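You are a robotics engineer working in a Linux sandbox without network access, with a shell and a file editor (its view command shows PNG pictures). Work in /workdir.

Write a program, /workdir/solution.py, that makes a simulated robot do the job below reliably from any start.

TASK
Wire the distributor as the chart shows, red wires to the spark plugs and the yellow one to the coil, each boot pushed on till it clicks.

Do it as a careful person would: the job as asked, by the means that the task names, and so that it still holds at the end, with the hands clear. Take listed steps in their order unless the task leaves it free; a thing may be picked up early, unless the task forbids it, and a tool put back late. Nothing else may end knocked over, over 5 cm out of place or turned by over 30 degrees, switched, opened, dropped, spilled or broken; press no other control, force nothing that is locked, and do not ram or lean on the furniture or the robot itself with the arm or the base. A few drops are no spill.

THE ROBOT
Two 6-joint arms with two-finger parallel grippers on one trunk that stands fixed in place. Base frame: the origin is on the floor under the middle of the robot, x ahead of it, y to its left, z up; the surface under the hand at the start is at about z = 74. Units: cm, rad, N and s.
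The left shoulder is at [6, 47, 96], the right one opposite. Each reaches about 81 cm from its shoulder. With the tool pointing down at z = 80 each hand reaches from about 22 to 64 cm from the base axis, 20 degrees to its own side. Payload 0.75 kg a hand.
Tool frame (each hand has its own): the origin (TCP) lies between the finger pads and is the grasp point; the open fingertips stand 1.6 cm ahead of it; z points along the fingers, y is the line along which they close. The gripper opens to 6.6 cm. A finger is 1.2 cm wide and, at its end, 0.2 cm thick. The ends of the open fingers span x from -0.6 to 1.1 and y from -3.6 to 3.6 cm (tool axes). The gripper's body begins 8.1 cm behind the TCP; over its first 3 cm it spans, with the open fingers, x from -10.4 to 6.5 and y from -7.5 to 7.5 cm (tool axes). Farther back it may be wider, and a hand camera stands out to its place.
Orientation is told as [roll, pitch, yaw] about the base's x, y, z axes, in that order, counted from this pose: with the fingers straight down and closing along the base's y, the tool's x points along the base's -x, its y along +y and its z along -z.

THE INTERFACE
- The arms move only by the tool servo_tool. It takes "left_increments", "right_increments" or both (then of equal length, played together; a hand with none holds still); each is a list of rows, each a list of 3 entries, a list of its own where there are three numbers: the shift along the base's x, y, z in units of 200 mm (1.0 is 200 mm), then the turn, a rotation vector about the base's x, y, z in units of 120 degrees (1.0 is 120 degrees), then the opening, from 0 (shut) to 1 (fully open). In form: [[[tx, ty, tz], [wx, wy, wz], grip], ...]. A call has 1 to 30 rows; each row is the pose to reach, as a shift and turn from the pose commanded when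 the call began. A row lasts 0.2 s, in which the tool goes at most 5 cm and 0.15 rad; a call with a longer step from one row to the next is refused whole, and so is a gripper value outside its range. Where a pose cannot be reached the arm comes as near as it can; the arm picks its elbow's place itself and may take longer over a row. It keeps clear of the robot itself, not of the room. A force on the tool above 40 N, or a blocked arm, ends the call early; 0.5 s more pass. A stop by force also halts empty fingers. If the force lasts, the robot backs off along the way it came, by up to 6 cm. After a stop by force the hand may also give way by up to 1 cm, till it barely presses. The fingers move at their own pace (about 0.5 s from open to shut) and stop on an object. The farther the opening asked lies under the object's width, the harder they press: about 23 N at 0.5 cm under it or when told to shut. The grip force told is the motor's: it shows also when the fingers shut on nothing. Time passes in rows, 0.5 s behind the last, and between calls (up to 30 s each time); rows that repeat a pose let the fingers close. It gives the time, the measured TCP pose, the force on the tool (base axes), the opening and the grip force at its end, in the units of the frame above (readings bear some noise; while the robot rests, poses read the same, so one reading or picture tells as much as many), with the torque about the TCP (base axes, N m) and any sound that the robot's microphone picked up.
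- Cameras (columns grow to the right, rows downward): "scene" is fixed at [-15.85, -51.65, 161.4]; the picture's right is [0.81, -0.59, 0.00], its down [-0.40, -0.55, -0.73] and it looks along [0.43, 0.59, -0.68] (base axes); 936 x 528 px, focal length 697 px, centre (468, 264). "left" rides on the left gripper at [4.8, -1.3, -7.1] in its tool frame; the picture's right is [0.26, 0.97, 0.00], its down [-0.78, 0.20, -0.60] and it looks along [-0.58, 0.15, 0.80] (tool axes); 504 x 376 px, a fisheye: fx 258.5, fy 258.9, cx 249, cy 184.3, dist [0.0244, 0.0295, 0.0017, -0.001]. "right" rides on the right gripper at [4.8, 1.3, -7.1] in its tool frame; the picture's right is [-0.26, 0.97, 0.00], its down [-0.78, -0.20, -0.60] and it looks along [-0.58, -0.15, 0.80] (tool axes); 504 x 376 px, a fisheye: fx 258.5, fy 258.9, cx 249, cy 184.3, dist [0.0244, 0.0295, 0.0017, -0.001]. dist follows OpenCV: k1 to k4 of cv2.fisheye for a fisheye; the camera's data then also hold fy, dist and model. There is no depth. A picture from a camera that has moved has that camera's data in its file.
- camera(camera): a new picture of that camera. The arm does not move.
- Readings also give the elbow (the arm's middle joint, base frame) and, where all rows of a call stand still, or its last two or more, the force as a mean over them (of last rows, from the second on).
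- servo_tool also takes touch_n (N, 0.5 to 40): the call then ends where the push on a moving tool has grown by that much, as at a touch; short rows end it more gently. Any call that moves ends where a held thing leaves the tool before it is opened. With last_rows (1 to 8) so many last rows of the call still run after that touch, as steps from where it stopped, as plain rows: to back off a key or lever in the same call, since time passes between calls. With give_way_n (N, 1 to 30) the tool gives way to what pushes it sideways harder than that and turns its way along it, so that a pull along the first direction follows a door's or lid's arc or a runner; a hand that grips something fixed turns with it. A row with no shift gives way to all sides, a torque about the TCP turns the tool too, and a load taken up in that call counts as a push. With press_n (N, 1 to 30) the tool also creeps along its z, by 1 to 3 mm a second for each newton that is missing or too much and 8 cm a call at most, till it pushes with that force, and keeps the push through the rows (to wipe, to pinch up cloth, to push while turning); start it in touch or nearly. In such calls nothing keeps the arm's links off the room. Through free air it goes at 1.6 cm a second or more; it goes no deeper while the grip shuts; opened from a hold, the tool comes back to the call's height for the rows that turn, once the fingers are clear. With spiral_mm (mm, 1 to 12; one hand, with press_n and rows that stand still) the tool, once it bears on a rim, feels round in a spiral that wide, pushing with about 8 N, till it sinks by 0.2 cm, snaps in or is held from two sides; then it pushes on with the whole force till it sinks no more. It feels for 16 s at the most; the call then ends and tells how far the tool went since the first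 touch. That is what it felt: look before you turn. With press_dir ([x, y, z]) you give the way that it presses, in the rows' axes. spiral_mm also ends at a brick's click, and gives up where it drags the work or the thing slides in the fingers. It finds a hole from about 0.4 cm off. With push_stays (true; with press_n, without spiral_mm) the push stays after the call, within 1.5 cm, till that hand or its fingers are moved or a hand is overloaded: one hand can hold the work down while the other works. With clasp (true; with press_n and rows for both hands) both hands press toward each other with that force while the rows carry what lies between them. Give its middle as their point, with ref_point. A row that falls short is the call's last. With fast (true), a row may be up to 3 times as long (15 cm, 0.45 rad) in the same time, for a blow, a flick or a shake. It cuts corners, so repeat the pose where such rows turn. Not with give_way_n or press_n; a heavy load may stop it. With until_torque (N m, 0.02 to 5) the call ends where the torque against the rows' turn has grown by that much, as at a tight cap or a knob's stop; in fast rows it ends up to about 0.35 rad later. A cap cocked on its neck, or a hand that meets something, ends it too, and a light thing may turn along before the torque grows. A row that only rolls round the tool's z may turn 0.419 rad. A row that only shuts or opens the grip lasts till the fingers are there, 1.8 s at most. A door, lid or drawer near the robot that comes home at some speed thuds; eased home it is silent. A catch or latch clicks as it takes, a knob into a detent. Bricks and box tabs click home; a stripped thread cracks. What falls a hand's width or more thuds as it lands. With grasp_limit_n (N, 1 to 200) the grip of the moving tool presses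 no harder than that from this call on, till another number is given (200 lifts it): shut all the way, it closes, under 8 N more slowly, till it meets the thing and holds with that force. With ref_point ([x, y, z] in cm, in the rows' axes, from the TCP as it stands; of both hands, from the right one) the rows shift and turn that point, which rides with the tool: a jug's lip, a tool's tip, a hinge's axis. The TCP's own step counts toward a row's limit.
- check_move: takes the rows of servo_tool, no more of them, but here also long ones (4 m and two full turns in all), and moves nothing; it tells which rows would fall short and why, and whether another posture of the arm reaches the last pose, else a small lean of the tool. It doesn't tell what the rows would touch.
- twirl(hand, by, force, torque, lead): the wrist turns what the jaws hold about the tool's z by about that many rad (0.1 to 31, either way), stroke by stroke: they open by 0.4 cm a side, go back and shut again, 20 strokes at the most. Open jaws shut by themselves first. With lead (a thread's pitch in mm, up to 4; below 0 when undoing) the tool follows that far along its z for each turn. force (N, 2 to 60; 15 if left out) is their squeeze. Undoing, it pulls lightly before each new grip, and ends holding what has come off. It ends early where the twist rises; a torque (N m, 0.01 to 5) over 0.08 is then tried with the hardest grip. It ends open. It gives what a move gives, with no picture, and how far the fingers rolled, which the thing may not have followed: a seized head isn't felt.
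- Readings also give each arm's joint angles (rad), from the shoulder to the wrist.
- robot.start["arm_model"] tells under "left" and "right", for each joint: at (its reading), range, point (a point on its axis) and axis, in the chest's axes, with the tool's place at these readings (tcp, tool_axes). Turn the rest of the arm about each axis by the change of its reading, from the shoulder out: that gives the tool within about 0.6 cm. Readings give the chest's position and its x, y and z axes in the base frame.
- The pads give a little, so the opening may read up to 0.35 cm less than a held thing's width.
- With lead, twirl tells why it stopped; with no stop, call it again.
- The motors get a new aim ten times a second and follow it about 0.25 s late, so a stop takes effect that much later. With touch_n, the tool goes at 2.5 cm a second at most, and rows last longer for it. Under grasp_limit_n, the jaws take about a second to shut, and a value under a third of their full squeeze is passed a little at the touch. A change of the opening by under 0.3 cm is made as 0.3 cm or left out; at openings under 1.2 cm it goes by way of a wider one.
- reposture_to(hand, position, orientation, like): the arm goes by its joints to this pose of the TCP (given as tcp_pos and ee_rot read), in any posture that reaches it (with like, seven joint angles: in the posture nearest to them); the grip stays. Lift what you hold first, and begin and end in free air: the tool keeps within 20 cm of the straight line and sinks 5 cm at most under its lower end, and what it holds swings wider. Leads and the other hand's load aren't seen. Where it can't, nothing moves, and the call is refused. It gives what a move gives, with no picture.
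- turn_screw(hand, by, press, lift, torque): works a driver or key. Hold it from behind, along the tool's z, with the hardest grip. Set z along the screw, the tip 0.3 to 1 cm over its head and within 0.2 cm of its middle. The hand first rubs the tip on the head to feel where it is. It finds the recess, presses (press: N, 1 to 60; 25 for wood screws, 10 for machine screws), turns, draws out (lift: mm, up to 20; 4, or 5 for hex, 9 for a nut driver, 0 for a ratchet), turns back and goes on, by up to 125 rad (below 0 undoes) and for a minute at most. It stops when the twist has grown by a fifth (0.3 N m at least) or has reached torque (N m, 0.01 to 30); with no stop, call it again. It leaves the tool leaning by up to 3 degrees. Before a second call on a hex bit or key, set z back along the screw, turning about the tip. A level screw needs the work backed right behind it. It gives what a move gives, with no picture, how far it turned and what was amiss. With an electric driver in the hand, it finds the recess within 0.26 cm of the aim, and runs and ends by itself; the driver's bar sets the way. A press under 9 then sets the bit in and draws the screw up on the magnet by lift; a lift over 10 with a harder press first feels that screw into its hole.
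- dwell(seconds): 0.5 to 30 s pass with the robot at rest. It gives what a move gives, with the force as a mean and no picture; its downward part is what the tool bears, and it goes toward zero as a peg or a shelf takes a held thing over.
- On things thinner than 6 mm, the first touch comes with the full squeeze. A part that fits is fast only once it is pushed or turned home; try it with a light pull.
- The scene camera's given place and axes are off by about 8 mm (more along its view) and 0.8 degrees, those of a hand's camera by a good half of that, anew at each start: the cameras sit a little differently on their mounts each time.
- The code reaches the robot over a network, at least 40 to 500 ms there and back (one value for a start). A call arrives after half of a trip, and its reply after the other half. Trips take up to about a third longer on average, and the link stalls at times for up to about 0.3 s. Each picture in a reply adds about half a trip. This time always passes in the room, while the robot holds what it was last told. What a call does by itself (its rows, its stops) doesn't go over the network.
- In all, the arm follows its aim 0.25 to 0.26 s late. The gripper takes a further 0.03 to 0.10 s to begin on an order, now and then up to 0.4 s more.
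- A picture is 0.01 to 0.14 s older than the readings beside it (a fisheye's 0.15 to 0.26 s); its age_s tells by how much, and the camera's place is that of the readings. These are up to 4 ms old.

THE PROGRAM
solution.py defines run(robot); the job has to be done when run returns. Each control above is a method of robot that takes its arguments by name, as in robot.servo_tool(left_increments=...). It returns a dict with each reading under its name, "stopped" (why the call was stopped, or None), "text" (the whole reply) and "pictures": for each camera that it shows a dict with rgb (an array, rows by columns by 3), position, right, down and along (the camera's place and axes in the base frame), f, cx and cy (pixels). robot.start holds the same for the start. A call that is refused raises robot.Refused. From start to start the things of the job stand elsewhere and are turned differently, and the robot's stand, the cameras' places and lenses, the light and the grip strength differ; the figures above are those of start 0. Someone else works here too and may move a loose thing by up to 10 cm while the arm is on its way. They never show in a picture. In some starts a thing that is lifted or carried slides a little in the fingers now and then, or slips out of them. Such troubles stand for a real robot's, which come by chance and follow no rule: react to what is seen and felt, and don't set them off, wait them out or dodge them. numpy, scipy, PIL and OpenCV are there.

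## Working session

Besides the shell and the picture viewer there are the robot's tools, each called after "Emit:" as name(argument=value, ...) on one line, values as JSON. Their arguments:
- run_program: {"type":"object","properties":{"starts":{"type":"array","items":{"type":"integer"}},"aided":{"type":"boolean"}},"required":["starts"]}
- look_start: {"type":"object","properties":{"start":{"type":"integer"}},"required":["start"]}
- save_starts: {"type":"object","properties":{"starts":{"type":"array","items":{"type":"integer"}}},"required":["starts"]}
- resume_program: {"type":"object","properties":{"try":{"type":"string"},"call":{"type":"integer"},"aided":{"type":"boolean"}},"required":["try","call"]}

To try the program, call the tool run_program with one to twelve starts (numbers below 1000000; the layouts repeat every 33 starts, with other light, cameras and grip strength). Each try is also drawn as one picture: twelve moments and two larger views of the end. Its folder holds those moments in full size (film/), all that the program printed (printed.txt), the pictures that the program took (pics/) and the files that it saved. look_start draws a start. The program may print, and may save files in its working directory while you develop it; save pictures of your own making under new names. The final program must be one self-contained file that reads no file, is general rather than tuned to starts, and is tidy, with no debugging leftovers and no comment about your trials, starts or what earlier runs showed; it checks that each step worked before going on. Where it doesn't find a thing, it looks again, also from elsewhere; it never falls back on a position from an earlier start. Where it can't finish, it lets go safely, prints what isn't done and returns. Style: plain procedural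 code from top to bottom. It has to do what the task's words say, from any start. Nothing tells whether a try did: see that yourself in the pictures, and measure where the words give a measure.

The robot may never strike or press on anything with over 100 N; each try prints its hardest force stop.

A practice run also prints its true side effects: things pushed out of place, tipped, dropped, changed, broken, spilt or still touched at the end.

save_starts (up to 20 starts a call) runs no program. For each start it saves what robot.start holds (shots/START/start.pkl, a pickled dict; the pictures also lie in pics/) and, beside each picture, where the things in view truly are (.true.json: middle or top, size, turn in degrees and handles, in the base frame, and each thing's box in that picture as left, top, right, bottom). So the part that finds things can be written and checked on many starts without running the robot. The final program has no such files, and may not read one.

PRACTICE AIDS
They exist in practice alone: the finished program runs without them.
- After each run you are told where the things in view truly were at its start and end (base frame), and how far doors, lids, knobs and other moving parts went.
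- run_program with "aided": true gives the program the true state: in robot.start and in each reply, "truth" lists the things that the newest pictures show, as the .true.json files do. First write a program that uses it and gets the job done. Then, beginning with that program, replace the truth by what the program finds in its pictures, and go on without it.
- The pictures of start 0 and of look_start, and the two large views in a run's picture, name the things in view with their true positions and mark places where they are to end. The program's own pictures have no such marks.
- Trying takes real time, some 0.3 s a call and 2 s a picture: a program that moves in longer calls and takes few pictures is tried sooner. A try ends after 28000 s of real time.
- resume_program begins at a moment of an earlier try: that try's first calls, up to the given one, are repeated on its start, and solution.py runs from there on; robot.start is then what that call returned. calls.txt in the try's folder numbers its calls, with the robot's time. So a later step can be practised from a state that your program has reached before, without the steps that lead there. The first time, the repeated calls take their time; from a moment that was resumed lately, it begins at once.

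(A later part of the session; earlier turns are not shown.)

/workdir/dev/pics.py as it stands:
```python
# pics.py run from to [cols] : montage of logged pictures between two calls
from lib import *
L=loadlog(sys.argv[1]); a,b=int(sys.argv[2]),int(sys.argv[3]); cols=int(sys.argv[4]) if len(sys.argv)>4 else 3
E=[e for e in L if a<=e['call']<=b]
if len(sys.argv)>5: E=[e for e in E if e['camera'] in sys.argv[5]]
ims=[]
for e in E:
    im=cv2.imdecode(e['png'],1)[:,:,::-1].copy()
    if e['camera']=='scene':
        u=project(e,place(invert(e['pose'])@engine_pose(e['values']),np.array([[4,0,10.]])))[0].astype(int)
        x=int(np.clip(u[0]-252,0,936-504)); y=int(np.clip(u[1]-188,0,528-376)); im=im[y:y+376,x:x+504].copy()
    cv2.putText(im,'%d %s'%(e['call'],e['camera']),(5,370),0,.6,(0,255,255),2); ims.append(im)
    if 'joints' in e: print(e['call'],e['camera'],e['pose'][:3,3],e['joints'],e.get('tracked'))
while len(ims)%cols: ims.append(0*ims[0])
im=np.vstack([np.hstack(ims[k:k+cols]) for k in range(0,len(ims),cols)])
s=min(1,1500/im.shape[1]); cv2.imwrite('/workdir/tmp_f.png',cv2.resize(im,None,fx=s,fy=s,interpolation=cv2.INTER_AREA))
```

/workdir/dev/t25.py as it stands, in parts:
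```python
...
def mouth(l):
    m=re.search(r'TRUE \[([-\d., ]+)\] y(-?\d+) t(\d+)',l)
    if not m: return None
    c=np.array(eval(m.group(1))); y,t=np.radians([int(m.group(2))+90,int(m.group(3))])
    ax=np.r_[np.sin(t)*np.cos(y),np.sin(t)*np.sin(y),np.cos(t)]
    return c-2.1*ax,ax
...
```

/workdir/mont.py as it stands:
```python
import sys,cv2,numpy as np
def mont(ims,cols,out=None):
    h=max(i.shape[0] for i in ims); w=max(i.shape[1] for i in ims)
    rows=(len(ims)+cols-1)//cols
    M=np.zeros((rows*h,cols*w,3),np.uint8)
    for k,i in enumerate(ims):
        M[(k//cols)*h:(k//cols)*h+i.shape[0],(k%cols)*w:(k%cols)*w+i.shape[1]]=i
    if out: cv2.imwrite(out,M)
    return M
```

```bash
cd /workdir && cat src/p4.py src/p3.py
```

```text
# --------------------------------------------------------------------- boots

BOOT_RADIUS = 0.9
FLOORS = (0.42, 0.72)  # of a wire's colour; the higher one parts it from the cap and the board
TILTS = np.radians([0, 22, 40, 56])
YELLOW_PARTS = np.array([(0, 6.4, 5.1), (-0.5, -12.5, 7.0)])  # the vacuum unit and the coil's label


def stencil(tilt):
    """Points just inside (weight > 0) and outside the silhouette of a boot tilted toward the eye."""
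    canvas = np.zeros((81, 201), np.uint8)
    for z in np.arange(0, BOOT_LENGTH + 1.2, 0.05):
        radius = 20 * np.interp(z, *np.transpose(BOOT_PROFILE), right=0.3)
        middle = (round(100 + 20 * (z - BOOT_LENGTH / 2) * np.cos(tilt)), 40)
        cv2.ellipse(canvas, middle, (round(radius * np.sin(tilt)), round(radius)), 0, 0, 360, 1, -1)
    depth = cv2.distanceTransform(canvas, cv2.DIST_L2, 5) - cv2.distanceTransform(1 - canvas, cv2.DIST_L2, 5)
    cells = grid(np.arange(2, 200, 7), np.arange(4, 80, 6))
    points, depth = (cells - [100, 40]) / 20, depth[cells[:, 1], cells[:, 0]] / 20
    inner = depth > 0.12
    outer = (depth < -0.15) & (depth > -0.6) & (points[:, 0] < (BOOT_LENGTH / 2 + 0.8) * np.cos(tilt))
    return points[inner | outer], (inner / inner.sum() - outer / outer.sum())[inner | outer]


STENCILS = [stencil(tilt) for tilt in TILTS]


def coverage(view, colour, floor=FLOORS[0]):
    """1 where the picture has a wire's colour, 0 where it has not."""
    return np.clip((view[colour] - floor) / 0.45, 0, 1)


def thick_spots(view, cover):
    """Rays through the thick parts of a coverage, each with the distance at which a boot looks so thick."""
    depth, spots = cv2.distanceTransform(np.uint8(cover > 0.6), cv2.DIST_L2, 5), []
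    depth[view["fingers"] > 0] = 0
    while depth.max() >= 4 and len(spots) < 60:
        radius, pixel = depth.max(), np.array(np.unravel_index(depth.argmax(), depth.shape)[::-1])
        cv2.circle(depth, pixel.tolist(), int(2 * radius), 0, -1)
        rays = sight(view, pixel + radius * np.array([[0, 0], [1, 0], [0, 1]]))
        spots.append((rays[0], BOOT_RADIUS / length(rays[1:] - rays[0]).mean()))
    return spots


def best_stencil(view, cover, ray, distance):
    """The silhouette that suits a blob best: its score, middle, direction and tilt."""
    right = unit(np.cross([0, 1, 0], ray))
    turn, offset, scale = grid(np.arange(0, 2 * np.pi, 0.2), [0, 0.45, 0.9, 1.35], [0.87, 1, 1.13]).T[..., None]
    along = np.cos(turn) * right + np.sin(turn) * np.cross(ray, right)
    axes = np.stack([along, np.cross(ray, along)], 1)
    best = (-1,)
    for tilt, (points, weights) in zip(TILTS, STENCILS):
        middles = scale * distance * ray + offset * np.cos(tilt) * along
        pixels = project(view, middles[:, None] + points @ axes)
        scores = np.where(inside(view, pixels), sample(cover, pixels), 0.5) @ weights
        if scores.max() > best[0]:
            best = scores.max(), middles[scores.argmax()], along[scores.argmax()], tilt
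    return best


def fit_boot(view, colour, guess, turn=0.25, spread=0.5):
    """Fits a boot to its edges, from a pose in the camera's frame; returns a sighting or None.

    A sighting has the boot's middle and axis as its state, and their covariance.
    """
    def slopes(T):
        return np.block([[np.cross(np.eye(3), middle_of(T) - T[:3, 3]).T @ T[:3, :3], T[:3, :3]],
                         [np.cross(np.eye(3), T[:3, 2]).T @ T[:3, :3], np.zeros((3, 3))]])

    distance, ray = length(middle_of(guess)), unit(middle_of(guess))
    pixel, deep = distance / view["f"], guess[:3, :3].T @ ray
    about_middle = np.eye(6)
    about_middle[3, 1], about_middle[4, 0] = -BOOT_LENGTH / 2, BOOT_LENGTH / 2
    prior = np.diag([turn, turn, 0.001, spread, spread, spread]) ** 2
    prior[3:, 3:] += np.outer(deep, deep) * (0.1 * spread * distance) ** 2
    reaches = [r for r in (14, 10, 7, 5) if r < spread / pixel] + [4, 3, 2, 2]
    change, doubt, met, sought = align(BOOT, [view], [guess], about_middle @ prior @ about_middle.T, reaches, colour)
    if met[0] < max(10, 0.4 * sought[0]):
        return None
    T, ray = view["pose"] @ guess @ nudge(change), view["pose"][:3, :3] @ ray
    doubt = slopes(T) @ doubt @ slopes(T).T + np.diag([0.1, 0.1, 0.1, 0.03, 0.03, 0.03]) ** 2
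    doubt += np.kron(np.diag([0.35 * pixel * distance, 0.1 + pixel]) ** 2, np.outer(ray, ray))
    return {"state": np.r_[middle_of(T), T[:3, 2]], "doubt": doubt, "fit": met[0] / sought[0],
            "view": view, "colour": colour}


def sightings(job, view, colour):
    """For each blob that looks like a boot, what it may be: tilted toward the eye or away."""
    eye, found, kept = view["pose"][:3, 3], [], []
    parts = place(engine_pose(job["values"]), YELLOW_PARTS) - eye
    for floor, least in zip(FLOORS, (0.62, 0.78)):
        cover = coverage(view, colour, floor)
        for ray, distance in thick_spots(view, cover):
            way = view["pose"][:3, :3] @ ray
            if (eye + 0.75 * distance * way)[2] < TABLE or not 6 < distance < 48:
                continue
            if colour == "yellow" and np.any((length(np.cross(parts, way)) < 3.2) & (length(parts) < 1.6 * distance)):
                continue
            score, middle, along, tilt = best_stencil(view, cover, ray, distance)
            if score < 0.68:
                continue
            axes = [np.cos(t) * along + np.sin(t) * ray for t in (tilt + 0.1, -tilt - 0.1)]
            fits = [fit_boot(view, colour, boot_pose(middle, axis)) for axis in axes]
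            fits = sorted((s for s in fits if s and possible(job, s)), key=lambda s: -s["fit"])
            if fits and fits[0]["fit"] > least:
                found.append(fits)
    for fits in sorted(found, key=lambda fits: -fits[0]["fit"]):
        offset = fits[0]["state"][:3] - eye
        if all(length(np.cross(offset, unit(other[0]["state"][:3] - eye))) > 1 for other in kept):
            kept.append(fits)
    return kept


def refits(view, boot):
    """Fits of a boot in a new view, begun from the poses that an earlier sighting leaves open."""
    middle, axis = np.split(boot["state"], 2)
    ray = unit(middle - boot["view"]["pose"][:3, 3])
    deep = 1.2 * ray * np.sqrt(ray @ boot["doubt"][:3, :3] @ ray)
    guesses = [boot_pose(middle + k * deep, axis - flip * (axis @ ray) * ray) for k in (0, -1, 1) for flip in (0, 2)]
    fits = [fit_boot(view, boot["colour"], invert(view["pose"]) @ guess) for guess in guesses]
    return [s for s in fits if s and s["fit"] > 0.72]


def possible(job, boot):
    """Whether a boot could be there: over the table and outside the engine."""
    middle, give = boot["state"][:3], 2.5 * np.sqrt(np.trace(boot["doubt"][:3, :3]))
    local = place(invert(engine_pose(job["values"])), middle[None])
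    return middle[2] > TABLE + 0.9 - give and prism_distance(local, FIXTURES)[0] > 0.7 - min(give, 1)


def corrected(boot, rows, values, noise):
    """A sighting with a measurement of some rows of its state added, and that one's surprise."""
    miss, weight = values - boot["state"][rows], np.linalg.inv(boot["doubt"][np.ix_(rows, rows)] + noise)
    gain = boot["doubt"][:, rows] @ weight
    doubt = boot["doubt"] - gain @ boot["doubt"][rows]
    return dict(boot, state=boot["state"] + gain @ miss, doubt=doubt), miss @ weight @ miss


def merged(new, old):
    noise = old["doubt"] + np.diag([0.25, 0.25, 0.25, 0.05, 0.05, 0.05]) ** 2
    return corrected(new, list(range(6)), old["state"], noise)


def narrowed(fits, earlier):
    """What a blob may be, as far as it agrees with sightings from other places."""
    matches = [merged(new, old) for new in fits for old in earlier]
    return [boot for boot, surprise in matches if surprise < 16] or fits


def laid_down(boot):
    """The sighting as a boot that lies on the table, and how surprising that is."""
    return corrected(boot, [2, 5], np.array([TABLE + BOOT_RADIUS, 0]), np.diag([0.3, 0.04]) ** 2)


def propped_up(boot):
    """The sighting as a boot that reaches no lower than the table."""
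    upright = abs(unit(boot["state"][3:])[2])
    lowest = TABLE + BOOT_LENGTH / 2 * upright + BOOT_RADIUS * np.sqrt(max(1 - upright ** 2, 0))
    return boot if boot["state"][2] > lowest else corrected(boot, [2], lowest, 0.01)[0]


def trace_cable(boot, reach):
    """Points of the cable that leaves a lying boot, as far as it can be followed."""
    view = boot["view"]
    cover, to_camera = np.clip(view[boot["colour"]], 0, 1), invert(view["pose"])
    point, heading = boot["state"][:3] + 2.3 * boot["state"][3:], heading_of(boot["state"][3:])
    points, bends = [point], np.linspace(-0.45, 0.45, 13)
    for step in range(reach):
        point = np.r_[point[:2], TABLE + max(0.35, 0.8 - 0.1 * step)]
        ahead = point + level(heading + bends)[:, None] * np.linspace(0.4, 2.4, 6)[:, None]
        scores = sample(cover, project(view, place(to_camera, ahead))).mean(1) - 0.3 * bends ** 2
        if scores.max() < 0.25:
            break
        heading += bends[scores.argmax()]
        point = point + level(heading)
        points.append(point)
    return np.array(points)


# ----------------------------------------------------------------- clearance

# Upright prisms: middle x and y, half sizes, rounding, height over the table.
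FIXTURES = [(7.6, 0, 13.75, 17.9, 0, 1.95), (14.6, 0, 6.25, 16.6, 0, 7.85), (17.65, 0, 2.5, 15.7, 0.4, 11.9),
            (17.7, 8, 0, 0, 1.6, 12.65), (0, 0, 0, 0, 5, 10.05), (0, 6, 1.5, 0.8, 0.2, 6.8),
            (-0.5, -12.5, 0, 0, 2.75, 10.35), (40, 32, 13, 32, 0, 29), (0, 90, 90, 30, 0, 90)]
ROBOT_STAND = [(-20, 0, 38, 80, 0, 10), (6, 47, 0, 0, 10.5, 16), (6, -47, 0, 0, 10.5, 16)]
FULL_WIDTH = 6.6
GRAZE = 0.3  # how much nearer the hand may come to the table than to other things
CABLE_LENGTH = 26
HANG = 23  # how far from its post a wire's free boot hangs
HANGING = np.array([(3, 7.5), (8, 7), (13, 5), (18, 1), (HANG, -4)])  # that cable: how far out, how far up


def prism_distance(points, prisms):
    prisms = np.array(prisms, np.float32)
    x, y, z = np.moveaxis(points.astype(np.float32), -1, 0)[..., None]
    dx, dy = np.abs(x - prisms[:, 0]) - prisms[:, 2], np.abs(y - prisms[:, 1]) - prisms[:, 3]
    side = np.hypot(np.maximum(dx, 0), np.maximum(dy, 0)) + np.minimum(np.maximum(dx, dy), 0) - prisms[:, 4]
    top = z - prisms[:, 5]
    return (np.hypot(np.maximum(side, 0), np.maximum(top, 0)) + np.minimum(np.maximum(side, top), 0)).min(-1)


def solids(job, without=None):
    """Prisms for the engine, the chart, the wall, the posts and the boots on them."""
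    prisms = list(FIXTURES)
    for name, (x, y, z) in POSTS.items():
        if name in job["seated"] and name != without:
            prisms += [(x, y, 0, 0, 0.9, z + 3.3), (x, y, 0, 0, 0.45, z + 6)]
        elif name != without:
            prisms += [(x, y, 0, 0, 0.87, z), (x, y, 0, 0, 0.45, z + 2)]
    return prisms


def cables(job, without=None):
    """Prisms under the arches that the cables of the seated boots make."""
    columns = [(0, 0, 0, 0)]
    for _, *ends, _ in WIRES:
        on = [post for post in ends if post in job["seated"] and without not in ends]
        if len(on) == 2:
            a, b = np.array([POSTS[post] for post in on])
            turn = np.linspace(0.4, np.pi - 0.4, 8)[:, None]
            rise = BOOT_LENGTH + (14.6 - length(b - a) / 3) * np.sin(turn) ** 0.6
            columns += list(np.c_[a + (b - a) * np.sin(turn / 2) ** 2 + rise * UP, 0.5 + np.sin(turn) ** 2])
        elif on:
            out = level(job["seated"][on[0]])
            columns += [(*(POSTS[on[0]] + far * out + rise * UP), 1) for far, rise in HANGING[:-1]]
    return [(x, y, 0, 0, radius, z) for x, y, z, radius in columns]


def dangling(boot):
    """Points of the cable that hangs from a boot in the air."""
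    out = level(heading_of(boot[..., :3, 2] + 0.23 * boot[..., :3, 0]))[..., None, :]
    far, rise = HANGING.T[..., None]
    droop = 0.6 * far * np.arccos(np.clip(boot[..., 2, 2], -1, 1))[..., None, None]
    return np.maximum(boot[..., None, :3, 3] + far * out + (rise - droop) * UP, [-np.inf, -np.inf, TABLE + 0.5])


def tether(boot, other):
    """Points of the cable between two boots."""
    t, swell = np.linspace(0, 1, 21)[:, None], np.arange(0.5, 2.2, 0.1)[:, None, None]
    tails = [end[:3, 3] + BOOT_LENGTH * end[:3, 2] for end in (boot, other)]
    curves = tails[0] + t * t * (3 - 2 * t) * (tails[1] - tails[0])
    curves = curves + 3 * t * (1 - t) * swell * (10 * (1 - t) * boot[:3, 2] + 7 * t * other[:3, 2])
    return curves[np.abs(length(np.diff(curves, axis=1)).sum(1) - CABLE_LENGTH).argmin()]


def room_at(job, points, prisms):
    """The distance of points from the prisms and the robot's stand."""
    local = place(invert(engine_pose(job["values"])), points)
    return np.minimum(prism_distance(local, prisms), prism_distance(points - TABLE * UP, ROBOT_STAND))


def snag(job, boots):
    """How far the cable that dangles from a boot comes within 3 cm of something."""
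    points = place(invert(engine_pose(job["values"])), dangling(boots))
    return np.maximum(3 - prism_distance(points, solids(job) + cables(job)), 0).max(-1)


def hand_balls(hand, width, held=None):
    """Balls (x, y, z, radius) that cover the gripper and the boot that it holds."""
    balls = [(x, y, -9.8, 2.8) for x in (-1.7, 1.7) for y in (-6, -2, 2, 6)]
    balls += [(5.5, -1.5 * SIDE[hand], -8.1, 2.2), (-8.2, 0, -12.4, 4), (-3, 0, -14, 5), (0, 0, -20, 5.5)]
    for z in (1.4, 0.5, -0.8, -2.4, -4.2, -6.2):
        half, radius = np.interp(z, FINGER[:, 0], FINGER[:, 1]), np.interp(z, FINGER[:, 0], FINGER[:, 2]) / 2
        balls += [(0.2 + x * (half - radius), y * (width / 2 + radius), z, radius) for x in (-1, 1) for y in (-1, 1)]
    if held is not None:
        balls += [(*(held @ [0, 0, z, 1])[:3], 0.9) for z in (0.6, 2, 3.4)]
    return np.array(balls)


def clearance(job, poses, balls, prisms):
    """The gap between the hand at each pose and the prisms, the table or the robot's stand."""
    flat, gaps = poses.reshape(-1, 4, 4), []
    for first in range(0, len(flat), 200):
        points = place(flat[first:first + 200], balls[:, :3])
        gap = np.minimum(room_at(job, points, prisms), points[..., 2] - job["values"][2] + GRAZE)
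        gaps.append((gap - balls[:, 3]).min(-1))
    return np.concatenate(gaps).reshape(poses.shape[:-2])


# -------------------------------------------------------------------- motion

GAZE = 0.25


def tool_pose(job, hand, joints=None):
    """Where the tool truly is at these joint readings."""
    arm = job[hand]
    return forward(arm, (arm["joints"] if joints is None else joints) + joint_error(job["values"], hand))


def joints_for(job, hand, T):
    return inverse(job[hand], T) - joint_error(job["values"], hand)


def listen(job, reply):
    """Counts the clicks of boots that go home, and the pops of boots that come off."""
    heard = " ".join(line for line in reply["text"].splitlines() if line.startswith("heard"))
    job["clicks"] += heard.count("snap") + heard.count("click")
    job["pops"] += heard.count("pop")
    return reply


def command(job, hand, aims, grip=None):
    """Sends commanded joint angles as rows; returns the reply, with whether they were all played."""
    arm = job[hand]
    arm["grip"] = arm["grip"] if grip is None else grip
    origin, poses = forward(arm, arm["aim"]), forward(arm, np.array(aims))
    turns = Rotation.from_matrix(poses[:, :3, :3] @ origin[:3, :3].T).as_rotvec() / np.radians(120)
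    steps = (poses[:, :3, 3] - origin[:3, 3]) / 20
    rows = [[step, turn, arm["grip"]] for step, turn in zip(steps.tolist(), turns.tolist())]
    reply = listen(job, job["robot"].servo_tool(**{hand + "_increments": rows}))
    R = Rotation.from_euler("xyz", reply[hand + "_ee_rot"]).as_matrix() * [-1, 1, -1]
    arm["joints"], arm["width"] = inverse(arm, pose(R, reply[hand + "_tcp_pos"])), reply[hand + "_width"]
    played = not reply["stopped"] and "out of reach" not in reply["text"]
    if played:
        arm["aim"] = aims[-1]
    elif "the commanded pose is now the measured one" in reply["text"]:
        arm["aim"] = arm["joints"]
    else:
        arm["aim"] = eased(arm) + pressing(arm, reply[hand + "_contact_force"][2])
    note("  cmd", hand, len(rows), "t", reply["t"], "F", reply[hand + "_contact_force"], "w", arm["width"], reply["stopped"], "snap" * ("snap" in reply["text"]))  # dev
    return dict(reply, played=played)


def follow(job, hand, knots, grip=None, pace=1.0):
    """Moves along straight lines in joint space, making up for friction; returns whether it came to the end."""
    arm = job[hand]
    knots = np.vstack([arm["joints"], knots])
    fine = np.linspace(0, len(knots) - 1, 20 * len(knots))
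    path = np.transpose([np.interp(fine, np.arange(len(knots)), joint) for joint in knots.T])
    poses = forward(arm, path)
    steps = nudge_of(invert(poses[:-1]) @ poses[1:])
    rows = np.max([length(steps[:, :3]) / 0.1, length(steps[:, 3:]) / 3.2, length(np.diff(path, axis=0)) / 0.17], 0)
    rows = np.r_[0, np.cumsum(rows)] / pace
    ticks = np.arange(np.ceil(rows[-1] + min(3, 2.5 * np.sqrt(rows[-1])) + 0.01)) + 0.5
    done = np.r_[0, np.cumsum(np.minimum(np.minimum(ticks / 2, ticks[::-1] / 4), 1))]
    path = np.transpose([np.interp(done / done[-1] * rows[-1], rows, joint) for joint in path.T])
    aims, lag = [], arm["joints"] - arm["aim"]
    for before, joints in zip(path, path[1:]):
        lag = np.clip(lag - np.clip(25 * (joints - before), -0.02, 0.02), *slack(arm, joints))
        aims.append(joints - lag)
    aims += [aims[-1]] * (1 + (len(aims) > 6))
    for first in range(0, len(aims), 30):
        if not command(job, hand, aims[first:first + 30], grip)["played"]:
            return False
    note("   miss", forward(arm, arm["joints"])[:3, 3] - forward(arm, knots[-1])[:3, 3], "mrad", np.round(1e3 * (arm["joints"] - knots[-1])), "moved", np.round(1e3 * (knots[-1] - knots[0])), "at", knots[-1])  # dev
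    arm["aim"] = arm["aim"] + 0.5 * (arm["joints"] - knots[-1])
    return True


def slide(job, hand, goal, pace):
    """Moves the tool to a pose along a straight line; returns whether nothing held it up."""
    here = tool_pose(job, hand)
    step = nudge_of(invert(here) @ goal)
    parts = np.linspace(0, 1, 2 + int(length(step[3:]) / 1.5))[1:, None]
    played = follow(job, hand, joints_for(job, hand, here @ nudge(parts * step)), pace=pace)
    return played and length((tool_pose(job, hand) - goal)[:3, 3]) < 0.6


def travel(job, hand, goal, held=None, anchor=None):
    """Takes the open hand, or the boot that it holds, to a pose by a clear way: straight, or up and over.

    A boot may also come in level at the end.  The anchor is the post on which its wire already sits.
    """
    arm, here = job[hand], tool_pose(job, hand)
    ways = grid([0, 5, 11, 18], [0, 4, 10, 18], [0, 1], [0] if held is None else [0, 6])
    rise, fall, arched, run_in = ways.T[..., None]
    entry = shift(-run_in * level(heading_of(goal[:3, 2]))) @ goal
    ends = np.stack([shift(rise * UP) @ here, shift(fall * UP) @ entry], 1)
    knots = joints_for(job, hand, ends)
    middle = tool_pose(job, hand, knots.mean(1))
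    middle[:, :3, 3] = ends[:, :, :3, 3].mean(1) + 3 * UP
    middle = np.where(arched > 0, joints_for(job, hand, middle), knots.mean(1))
    knots = np.clip([knots[:, 0], middle, knots[:, 1], joints_for(job, hand, entry)], JOINT_LOW, JOINT_HIGH)
    knots = np.stack(np.broadcast_arrays(arm["joints"], *knots, joints_for(job, hand, goal)), 1)
    parts = np.linspace(0, 1, 8)[1:, None]
    paths = (knots[:, :-1, None] + parts * np.diff(knots, axis=1)[:, :, None]).reshape(len(knots), -1, 6)
    poses, balls = tool_pose(job, hand, paths), hand_balls(hand, FULL_WIDTH if held is None else 2, held)
    cost = length(np.diff(poses[..., :3, 3], axis=1)).sum(1) + 8 * length(np.diff(knots, axis=1)).sum(1)
    apart = [length(place(poses, balls[:, :3]) - place(end, balls[:, :3])).min(-1) for end in (here, goal)]
    for prisms, margin, weight in ((solids(job), 4, 1), (cables(job, anchor), 6, 0.5)):
        first, last = clearance(job, np.stack([here, goal]), balls, prisms)
        wanted = np.minimum(margin, np.minimum(first + 0.4 * apart[0], last + 0.4 * apart[1]))
        lack = np.maximum(wanted - clearance(job, poses, balls, prisms), 0)
        cost += weight * (20 * lack.max(1) + 3 * (lack ** 2).sum(1))
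    if anchor in job["seated"]:
        tail = [0, 0, BOOT_LENGTH + 2, 1]
        taut = length(poses @ held @ tail - post_pose(job, anchor) @ tail).max(1)
        cost += 10 * np.maximum(taut - 20, 0) ** 1.5
    elif held is not None:
        ends = dangling(poses @ held)[..., -1, :]
        cost += (snag(job, poses @ held)[:, 1:] * length(np.diff(ends, axis=1))).sum(1)
        if ends[0, 0, 2] < TABLE + 1 and prism_distance(ends[0, 0] - TABLE * UP, ROBOT_STAND) < 16:
            cost -= 2 * rise[:, 0]  # a low way would push the far end under the stand
    note("  route", ways[cost.argmin()], "cost %.0f cable lack %.1f" % (cost.min(), lack[cost.argmin()].max()))  # dev
    return follow(job, hand, knots[cost.argmin(), 1:], *((1.0, 1.0) if held is None else (0.0, 0.7)))


def look(job, camera):
    """A new view, with the camera's pose as the calibration has it."""
    view = view_of(job, camera, listen(job, job["robot"].camera(camera=camera))["pictures"][camera])
    view["tracked"] = calibrate(job, view)
    view["pose"] = camera_pose(job, view, job["values"])
    record(job, view)  # dev
    return view


def gazing(job, hand, target, distance, heading, pitch, spin=0.0):
    """Tool poses from which the camera sees a target ahead of the fingertips."""
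    R = tool_axes(heading, pitch) @ about(2, np.asarray(spin)) @ about(1, np.asarray(GAZE))
    eye = target - np.asarray(distance)[..., None] * tool_axes(heading, pitch)[..., 2]
    return pose(R, eye - R @ job[hand]["mount"][:3, 3])
```

```bash
cd /workdir && sed -n 255,300p runs/039_start350/notes.txt | cut -c1-200; sed -n 100,125p runs/039_start350/calls.txt
```

```text
  plan right [ 63.06 -13.22  73.93  -1.     0.02  -0.01] cost 16.1 slant 55 depth 1.0 skew 27 aside 0.0 roll 70 gap 0.39
  off [  0.67   0.34  -1.92 -14.15 -22.85  21.13]
  route [0 0 0 0] cost 47 cable lack 0.0
  cmd right 26 t 251.8 F [-10.2, -6.4, 4.0] w 6.55 None 
   miss [-0.06 -0.1   0.04] mrad [-1. -4.  6.  1. -2. -1.] moved [  -39.   599.  -266.  -133.  -971. -1918.] at [ 0.56  0.79  1.32 -0.21  0.46 -2.83]
  again [ 62.48 -13.32  74.73  -0.99   0.01   0.02] surprise 0.4 fit 0.95 lying 0.2 TRUE [62.4, -13.5, 74.9] y-91 t90
  plan right [ 62.48 -13.32  74.73  -0.99   0.01   0.02] cost 17.0 slant 55 depth 1.0 skew 27 aside 0.0 roll 70 gap 0.39
  off [ 0.   -0.   -0.    0.07  0.03  6.22]
  cmd right 2 t 253.9 F [-8.7, -5.2, 3.1] w 3.36 None 
  cmd right 10 t 256.5 F [-16.9, -9.1, 5.1] w 3.36 None 
   miss [ 0.1  -0.04 -0.09] mrad [-2.  3. -3.  5. -2. -6.] moved [ -12.  216. -246.   34.   29.  -44.] at [ 0.55  1.01  1.07 -0.18  0.49 -2.87]
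  again [ 62.45 -13.35  74.86  -1.     0.01   0.03] surprise 0.2 fit 0.90 lying 0.1 TRUE [62.4, -13.5, 74.9] y-91 t90
  off [ 0.   -0.01  0.    0.01 -0.06 -0.16]
  cmd right 3 t 258.6 F [12.1, 7.6, -7.4] w 3.36 None 
   miss [-0.08 -0.05 -0.16] mrad [-1.  3. -4.  6.  9. -9.] moved [ 1. -4.  0.  4.  8. -3.] at [ 0.55  1.01  1.07 -0.17  0.5  -2.88]
  again [ 62.45 -13.33  74.84  -1.     0.01   0.04] surprise 0.0 fit 0.93 lying 0.2 TRUE [62.4, -13.5, 74.9] y-91 t90
  off [-0.    0.01  0.    0.16 -0.03 -0.06]
  cmd right 2 t 260.8 F [11.5, 6.4, -1.0] w 1.65 None 
  still None
  held mouth [2.29 0.18 1.64] axis [-0.84 -0.09 -0.53] fit 0.91 w 1.65 world [ 63.19 -13.36  75.31  -0.94  -0.35  -0.02] TRUE [63.1, -13.5, 75.4] y-70 t93
  grip costs [4.98 6.47]
  seat plug 4 spin 170 cost 5.0
  upright 0.0 -30.0 16.0 0.55 cost -4.9 snag 0.0
  route [0 0 0 0] cost 47 cable lack 0.0
  cmd right 30 t 267.9 F [13.9, 4.9, -2.6] w 1.68 None 
  cmd right 2 t 268.9 F [12.4, 3.6, -1.6] w 1.68 None 
   miss [-0.03  0.07 -0.02] mrad [ 4. -1. -1. -7. -4.  5.] moved [-254. -867.  748. 1260.  410.  537.] at [ 0.3   0.14  1.82  1.09  0.91 -2.35]
track scene blur 0.9 [717] [906] chi2 0.0
  route [0 0 0 0] cost 30 cable lack 0.0
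  cmd right 15 t 275.1 F [-12.7, -8.1, 1.3] w 1.68 None 
   miss [0.05 0.   0.06] mrad [-0.  1. -4. -3.  2.  4.] moved [ 262.  609. -558.  100.   80.  504.] at [ 0.56  0.75  1.26  1.18  0.99 -1.84]
track right blur 3.4 [279] [628] chi2 0.3
  still None
  held: not seen
  over [ 0.04 -0.    4.29] lean [-0.  0.]
  cmd right 6 t 277.5 F [2.3, -0.2, 4.1] w 1.68 None 
   miss [-0.08  0.01  0.1 ] mrad [ 1. -4.  2. -4. -1.  4.] moved [  1.  28.  13.  27. -17. -44.] at [ 0.56  0.78  1.27  1.21  0.97 -1.88]
track right blur 2.1 [304] [664] chi2 0.3
  still None
  held: not seen
  over [-0.08  0.    2.59] lean [-0.  0.]
  cmd right 5 t 279.7 F [-5.3, -3.6, 4.5] w 1.68 None 
   miss [-0.15 -0.05 -0.08] mrad [ 0.  0.  1. -6.  5.  3.] moved [ -1.  27.   2.  21.  -9. -33.] at [ 0.56  0.8   1.27  1.23  0.96 -1.91]
track right blur 2.2 [256] [625] chi2 0.8
  still None
  held: not seen
100 253.9 s servo_tool
101 256.5 s servo_tool
102 256.6 s camera
103 258.6 s servo_tool
104 258.8 s camera
105 260.8 s servo_tool
106 260.9 s camera
107 267.9 s servo_tool
108 268.9 s servo_tool
109 271.0 s dwell
110 271.1 s camera
111 275.1 s servo_tool
112 275.2 s camera
113 277.5 s servo_tool
114 277.6 s camera
115 279.7 s servo_tool
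116 279.8 s camera
117 281.7 s servo_tool
118 282.5 s servo_tool
119 283.4 s servo_tool
120 284.2 s servo_tool
121 285.0 s servo_tool
122 285.8 s servo_tool
123 286.6 s servo_tool
124 287.4 s servo_tool
125 288.2 s servo_tool
```

```bash
cd /workdir && python dev/pics.py 039_start350 104 132 3 >/dev/null; sed -n 300,345p runs/039_start350/notes.txt | cut -c1-200
```

```text
  held: not seen
  over [-0.14 -0.07  1.1 ] lean [0. 0.]
  cmd right 4 t 281.7 F [-1.7, -3.6, 7.3] w 1.65 None 
   miss [0.05 0.05 0.64] mrad [ -0. -10.   1.   3.   2.   3.] moved [  0.  14.   1.  15. -11. -21.] at [ 0.56  0.82  1.27  1.24  0.96 -1.92]
  cmd right 1 t 282.5 F [0.9, -1.5, 10.2] w 1.68 None 
   push [ 0.07  0.07 -0.07] [0.9, -1.5, 10.2] TRUE [47.7, -1.7, 86.7] y-175 t60
  cmd right 1 t 283.4 F [-5.5, -5.6, 13.3] w 1.68 None 
   push [ 0.13  0.08 -0.18] [-5.5, -5.6, 13.3] TRUE [47.8, -1.7, 86.6] y-174 t64
  cmd right 1 t 284.2 F [-7.2, -3.7, 14.8] w 1.68 None 
   push [ 0.08  0.12 -0.37] [-7.2, -3.7, 14.8] TRUE [47.8, -1.6, 86.5] y-173 t71
  cmd right 1 t 285.0 F [-3.8, -2.2, 17.1] w 1.68 None 
   push [ 0.09  0.11 -0.57] [-3.8, -2.2, 17.1] TRUE [47.7, -1.6, 86.4] y-171 t78
  cmd right 1 t 285.8 F [2.9, 3.2, 18.4] w 1.68 None 
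   push [ 0.05  0.15 -0.72] [2.9, 3.2, 18.4] TRUE [47.7, -1.6, 86.3] y-169 t87
  cmd right 1 t 286.6 F [4.6, 3.2, 20.1] w 1.65 None 
   push [-0.02  0.23 -0.95] [4.6, 3.2, 20.1] TRUE [47.6, -1.5, 86.2] y-167 t99
  cmd right 1 t 287.4 F [10.7, 9.0, 21.3] w 1.65 None 
   push [-0.05  0.28 -1.15] [10.7, 9.0, 21.3] TRUE [47.6, -1.4, 86.1] y-165 t111
  cmd right 1 t 288.2 F [9.0, 10.0, 21.6] w 1.65 None 
   push [-0.13  0.33 -1.39] [9.0, 10.0, 21.6] TRUE [47.5, -1.2, 86.0] y-163 t122
  cmd right 1 t 289.1 F [8.1, 9.0, 19.9] w 1.04 None 
   push [-0.07  0.1  -2.2 ] [8.1, 9.0, 19.9] TRUE [46.3, -0.1, 85.1] y-112 t121
  cmd right 1 t 289.9 F [7.9, 10.0, 24.1] w 1.04 None 
   push [-0.07  0.11 -2.2 ] [7.9, 10.0, 24.1] TRUE [46.3, -0.1, 85.1] y-112 t121
  cmd right 4 t 291.3 F [-7.4, -3.7, 0.3] w 1.04 None 
track right blur 3.7 [157] [410] chi2 0.4
  still None
  held: not seen
  stuck [-0.07  0.21 -1.15] bias [0. 0. 0.]
   TEXT 130 right joints allow a turn about the tool's z of: [4.887, -1.047] | stops so far: 1, the hardest at 40 N | stopped in row 7 (right hand): the force on the tool passed its limit at 40 N (the
  cmd right 7 t 293.8 F [2.5, 3.7, -3.6] w 1.04 stopped in row 7 (right hand): the force on the tool passed its limit at 40 N (the readings are from after the stop); the commanded pose is now the meas
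  seat plug 4 spin 170 cost 4.5
  cmd right 2 t 295.9 F [-10.2, -10.3, 6.0] w 2.58 None 
  cmd right 9 t 298.3 F [14.4, 8.6, -6.3] w 2.94 None 
   miss [0.39 0.16 1.33] mrad [ -2. -14. -17.  -1.   8.   9.] moved [ -91. -121.  114.  -33.   76.  -25.] at [ 0.48  0.72  1.39  1.2   1.03 -1.88]
=== result plug 4 False lost
track scene blur 0.9 [692] [905] chi2 0.0
  route [0 0 1 0] cost 69 cable lack 0.0
  cmd right 25 t 304.3 F [9.6, 1.9, 3.9] w 6.61 None 
   miss [0.05 0.14 0.96] mrad [ 10.  -7. -24.  -7.  14.   1.] moved [ -485. -1132.   565. -1187.   406.  1907.] at [-0.01 -0.43  1.94  0.01  1.44  0.04]
  route [0 0 0 0] cost 39 cable lack 0.0
  cmd left 15 t 308.0 F [-6.8, 6.0, -2.1] w 6.58 None 
   miss [-0.01  0.06 -0.07] mrad [-0.  1. -0.  3.  3. -2.] moved [-767.  306.   -5.  -23. -605.   43.] at [-0.79 -0.11  1.91  0.03  0.84  0.05]
track left blur 2.6 [525] [858] chi2 0.4
  route [0 0 0 0] cost 39 cable lack 0.0
  cmd left 15 t 312.0 F [9.4, -1.0, 1.8] w 6.58 None 
```

View /workdir/tmp_f.png

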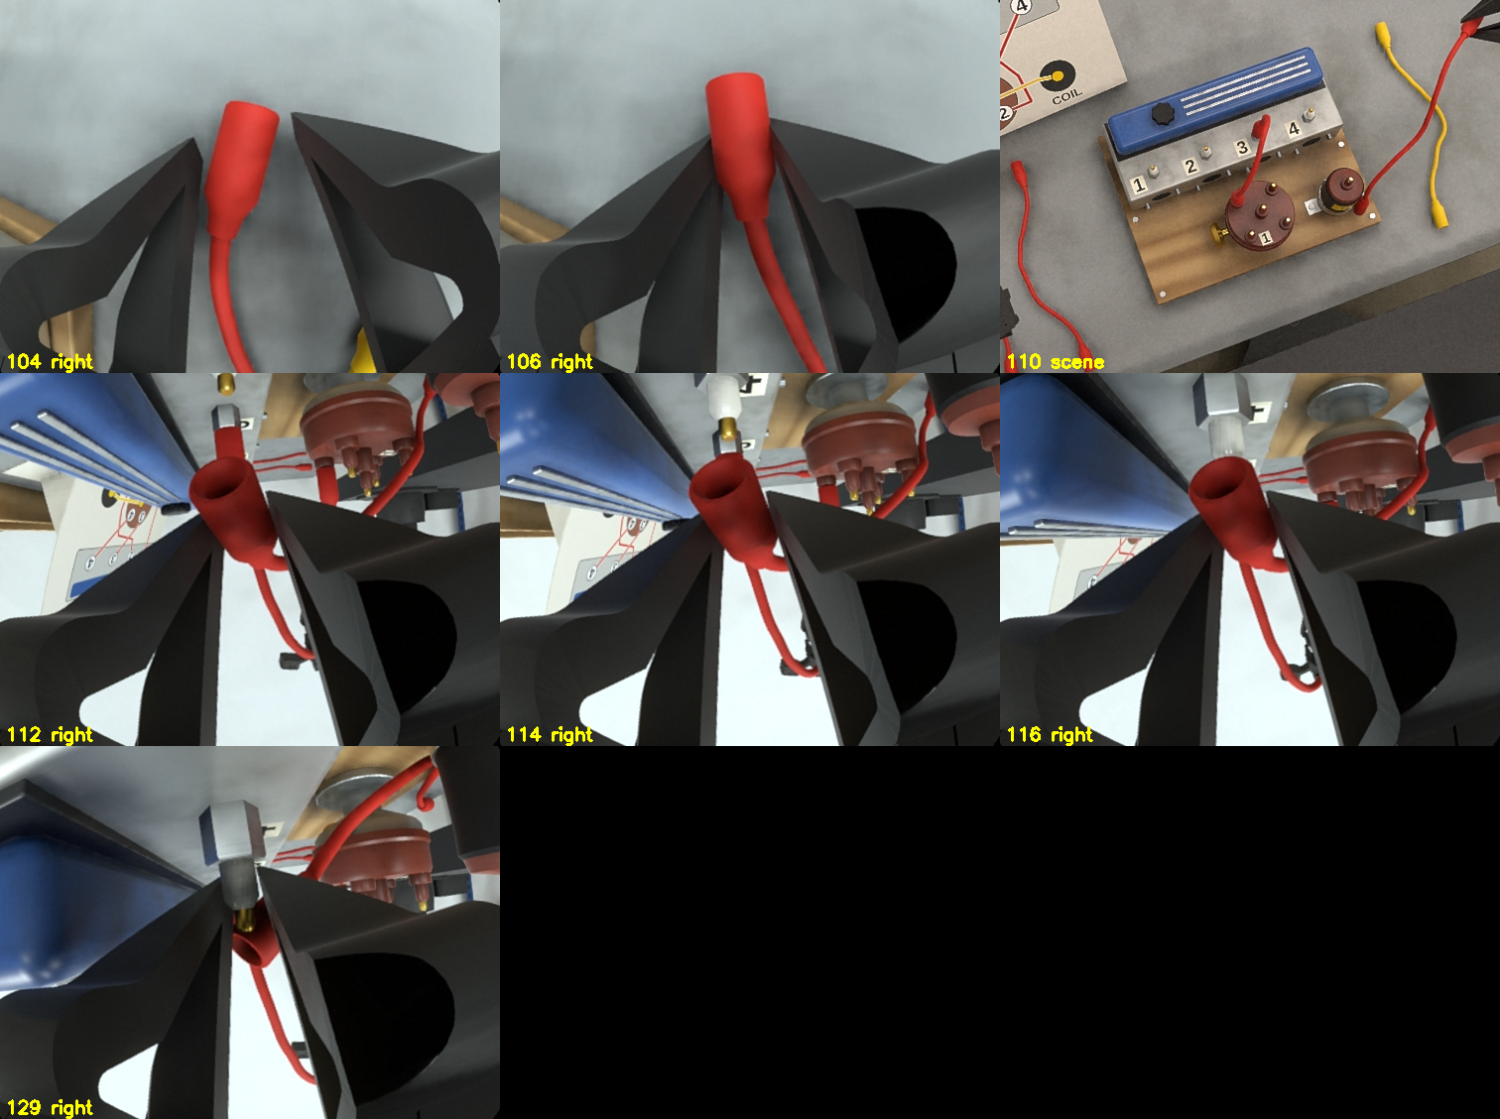

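```bash
cd /workdir && for r in 029 030 031 033 035 036 039; do for d in runs/${r}_start*; do python - $d <<'PY'
import sys,re
d=sys.argv[1]; L=open(d+'/notes.txt').read().splitlines()
out=[]
for i,l in enumerate(L):
    if 'held: not seen' in l:
        nx=L[i+1].strip()[:40]
        out.append('%d:%s'%(i+1,re.sub(r'\s+',' ',nx)))
    m=re.search(r'held mouth.*fit ([0-9.]+)',l)
    if m and float(m[1])<0.6 and 'over' in L[i+1]: out.append('%d:low%s %s'%(i+1,m[1],re.sub(r'\s+',' ',L[i+1].strip())[:26]))
if out: print(d[5:],out)
PY
done; done | cut -c1-420
```

```text
029_start100 ['615:low0.47 over [-0.07 -0.09 4.21] le', '621:low0.50 over [-0.03 -0.1 2.48] lea', '774:low0.58 over [-0.09 0.02 2.42] lea']
029_start122 ['754:low0.56 over [0.03 0.02 2.38] lean']
029_start145 ['362:low0.52 over [ 0.04 -0.05 1.09] le']
033_start298 ['507:low0.57 over [ 0.04 -0.02 4.36] le', '537:cmd right 2 t 424.4 F [-0.1, -1.4, -0.1]']
033_start300 ['1521:low0.48 over [ 0.13 -0.02 4.27] le']
033_start308 ['761:low0.55 over [-0.06 -0.08 2.32] le', '767:low0.51 over [ 0.01 -0.04 1.04] le']
035_start300 ['642:low0.55 over [ 0.13 -0.02 2.37] le']
035_start316 ['771:low0.57 over [-0.07 -0.04 2.67] le']
035_start318 ['197:low0.55 over [-0.05 0. 1.91] lean ', '203:low0.57 over [ 0. -0.1 2.99] lean ', '209:low0.59 over [0.11 0.09 1.38] lean', '532:low0.48 over [-0.06 0.07 4.29] lea', '558:low0.58 over [ 0.03 -0.04 4.3 ] le', '564:low0.48 over [-0.07 -0.01 2.52] le', '1041:low0.53 over [-0.07 -0.03 2.57] le']
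035_start323 ['311:low0.43 over [0.03 0.01 2.6 ] lean', '317:low0.44 over [-0.05 -0.06 1.24] le']
035_start324 ['1021:stuck [ 0.03 -0.1 -0.29] bias [0. 0. 0.', '1031:over [0.06 0.13 3.92] lean [ 0. -0.]', '1047:low0.55 over [-0.03 0.04 4.14] lea']
036_start307 ['999:over [-0.37 -0.46 4.39] lean [-0. 0.', '1005:over [-0.15 -0.69 4.25] lean [-0.03 0.', '1011:over [-0.21 -0.77 4.14] lean [-0.02 0.', '1017:over [-0.28 -0.74 4.04] lean [-0.02 0.', '1023:over [-0.23 -0.75 3.94] lean [-0.01 0.', '1030:over [ 0.04 -0.62 3.8 ] lean [-0.01 0.', '1036:over [ 0.02 -0.59 3.68] lean [-0.01 0.', '1042:over [ 0.01 -0.59 3.66] lean [-0.01 0.', '1048:over [-0.12 -0.83 3.7 ] lea
036_start314 ['704:cmd left 2 t 676.4 F [-2.5, 5.3, 1.8] w ']
036_start327 ['777:over [-0.05 -0.13 4.12] lean [ 0.01 -0.', '1345:low0.57 over [-0.08 -0.01 2.61] le']
036_start330 ['682:low0.59 over [-0.14 0.04 4.35] lea']
039_start340 ['777:low0.51 over [-0.02 -0.08 2.51] le', '783:low0.50 over [-0.04 -0.06 1.21] le']
039_start342 ['325:low0.59 over [ 0. -0. 4.38] lean [']
039_start343 ['807:low0.58 over [-0.06 -0.03 2.49] le']
039_start350 ['288:over [ 0.04 -0. 4.29] lean [-0. 0.]', '294:over [-0.08 0. 2.59] lean [-0. 0.]', '300:over [-0.14 -0.07 1.1 ] lean [0. 0.]', '327:stuck [-0.07 0.21 -1.15] bias [0. 0. 0.']
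```

```bash
cd /workdir && cat dev/lib.py; cat dev/hooks.py; ls dev
```

```text
import sys,os,glob,pickle,json,time,types
import numpy as np
np.set_printoptions(precision=2,suppress=True,linewidth=190)
sys.path.insert(0,'/workdir')
from mont import mont
QUIET=[False]
def note(*a):
    if not QUIET[0]: print(*a)
def record(*a): pass
for f in sorted(glob.glob('/workdir/src/p[0-9].py')): exec(compile(open(f).read(),f,'exec'))
def loadlog(run): return pickle.load(open(glob.glob(f'/workdir/runs/{run}*/log.pkl')[0],'rb'))
def runs(run): return sorted(glob.glob(f'/workdir/runs/{run}*/log.pkl'),key=lambda f:int(f.split('start')[-1].split('/')[0].split('_')[0]))
def load(f): return pickle.load(open(f,'rb'))
def V(e): return view_of(jobof(e),e['camera'],e|{'rgb':cv2.imdecode(e['png'],1)})
def jobof(e):
    job={'values':e['values'].copy(),'doubt':e['doubt'].astype(float),'seated':e['seated'],'failed':[],'shunned':[],'lost':[],'hung':[],'clicks':0,'pops':0,'searches':0,'placed':dict(e['seated'])}
    for h in HANDS: job[h]={'shoulder':e['shoulder'][h],'mount':e['mount'][h],'width':e['width'][h],'joints':e.get('joints'),'seen at':e.get('joints')}
    return job
def startof(s): return pickle.load(open(f'/workdir/shots/{s}/start.pkl','rb'))
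def fake(s): return new_job(types.SimpleNamespace(start=startof(s)))
def dots(view,uv,s=2,col=(0,255,0),crop=None,g=.8,im=None):
    if im is None: im=np.uint8(255*(cv2.resize(view['rgb'][:,:,::-1],None,fx=s,fy=s,interpolation=cv2.INTER_CUBIC)/255.)**g)
    for u in uv:
        if np.abs(u).max()<5000: cv2.circle(im,(int(((u[0]+.5)*s-.5)*16),int(((u[1]+.5)*s-.5)*16)),14,col,-1,cv2.LINE_AA,4)
    return im[max(0,crop[1])*s:crop[3]*s,max(0,crop[0])*s:crop[2]*s] if crop else im
def trueboots(truth):
    T=truth['things'] if isinstance(truth,dict) else truth
    return [t for t in T if 'boot' in t['name']]
def true_near(p): return ''
CALLS=[0]
def truth_frame(L):
    """engine-frame pose in the true base frame, from the seated boots"""
    P={}
    for e in L:
        if not e['truth']: continue
        TB=[t for t in trueboots(e['truth']) if t['tilt']<8]
        for p in e['seated']:
            m=middle_of(post_pose(e,p))
            for t in TB:
                if length(np.array(t['centre'])-m)<2: P.setdefault(p,[]).append(t['centre'])
    a=np.array([POSTS[p] for p in P])+[0,0,2.1]; b=np.array([np.median(P[p],0) for p in P])
    if len(a)<2: return engine_pose(L[-1]['values'])
    da,db=a-a.mean(0),b-b.mean(0); th=np.arctan2((da[:,0]*db[:,1]-da[:,1]*db[:,0]).sum(),(da[:,:2]*db[:,:2]).sum())
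    return pose(about(2,th),b.mean(0)-about(2,th)@a.mean(0))
def trues(e,F,colour=''):
    M=engine_pose(e['values'])@invert(F)
    return [(M@[*t['centre'],1])[:3] for t in trueboots(e['truth']) if colour in t['name']]
import pickle,time
np.set_printoptions(precision=2,suppress=True,linewidth=190)
LOG=[]; TRUTH=[None]
NOTES=open('notes.txt','w',buffering=1)
def note(*a): print(*a,file=NOTES)
def record(job,view):
    LOG.append({k:x for k,x in view.items() if k not in('smooth','look','red','yellow','rgb','fingers')}|{'png':cv2.imencode('.png',view['rgb'])[1],'truth':TRUTH[0],'values':job['values'].copy(),'doubt':job['doubt'].astype(np.float32),'seated':dict(job['seated']),'width':{h:job[h]['width'] for h in HANDS},'call':CALLS[0],'aim':{h:job[h]['aim'] for h in HANDS},'mount':{h:job[h]['mount'] for h in HANDS},'shoulder':{h:job[h]['shoulder'] for h in HANDS}})
CALLS=[0]
class Spy:
    def __init__(s,rb): s.rb=rb; s.start=rb.start; s.Refused=rb.Refused; TRUTH[0]=rb.start.get('truth')
    def __getattr__(s,n):
        def f(**k):
            r=getattr(s.rb,n)(**k); CALLS[0]+=1
            if 'truth' in r: TRUTH[0]=r['truth']
            if r.get('stopped') or 'heard' in r.get('text','') or 'reach' in r.get('text',''): note('   TEXT',CALLS[0],' | '.join(l for l in r['text'].splitlines() if not l.startswith(('left_','right_','chest','t:'))))
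            return r
        return f
def wrapped(fn):
    def run(robot):
        t=time.process_time()
        try: fn(Spy(robot))
        finally:
            pickle.dump(LOG,open('log.pkl','wb')); note('cpu',time.process_time()-t,'calls',CALLS[0])
    return run
if 'run' in globals(): run=wrapped(run)
def true_near(p):
    T=TRUTH[0]
    if not T: return ''
    B=[t for t in (T['things'] if isinstance(T,dict) else T) if 'boot' in t['name'] and 'booster' not in t['name']]
    if not B: return ''
    t=min(B,key=lambda t:length(np.array(t['centre'])-p)); return 'TRUE %s y%d t%d'%(t['centre'],t['yaw'],t['tilt'])
ba.pkl
ba.py
base.py
cal0.pkl
camlib.py
chartcheck.py
chartcheck2.py
crop.py
d.py
e1.py
e2.py
e3.py
e4.py
e5.py
e6.py
e7.py
e8.py
f1.py
f2.py
fitdims.py
hooks.py
hue.py
kin.py
lay.pkl
lib.py
lifts.py
model.py
ov.py
ovb.py
par.json
pics.py
plot.py
protr.py
resume.py
rt0.pkl
t1.py
t10.py
t11.py
t12.py
t13.py
t14.py
t15.py
t16.py
t17.py
t2.py
t20.py
t21.py
t21b.py
t22.py
t23.py
t24.py
t25.py
t26.py
t27.py
t28.py
t29.py
t3.py
t30.py
t31.py
t32.py
t33.py
t34.py
t35.py
t36.py
t37.py
t38.py
t39.py
t4.py
t40.py
t41.py
t42.py
t43.py
t44.py
t45.py
t46.py
t5.py
t50.py
t51.py
t6.py
t60.py
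t61.py
t62.py
t7.py
t8.py
t9.py
v0.pkl
views.pkl
x18.py
x21.py
x_bend.py
x_drop.py
x_fric.py
x_loose.py
x_mount.py
x_probe.py
```

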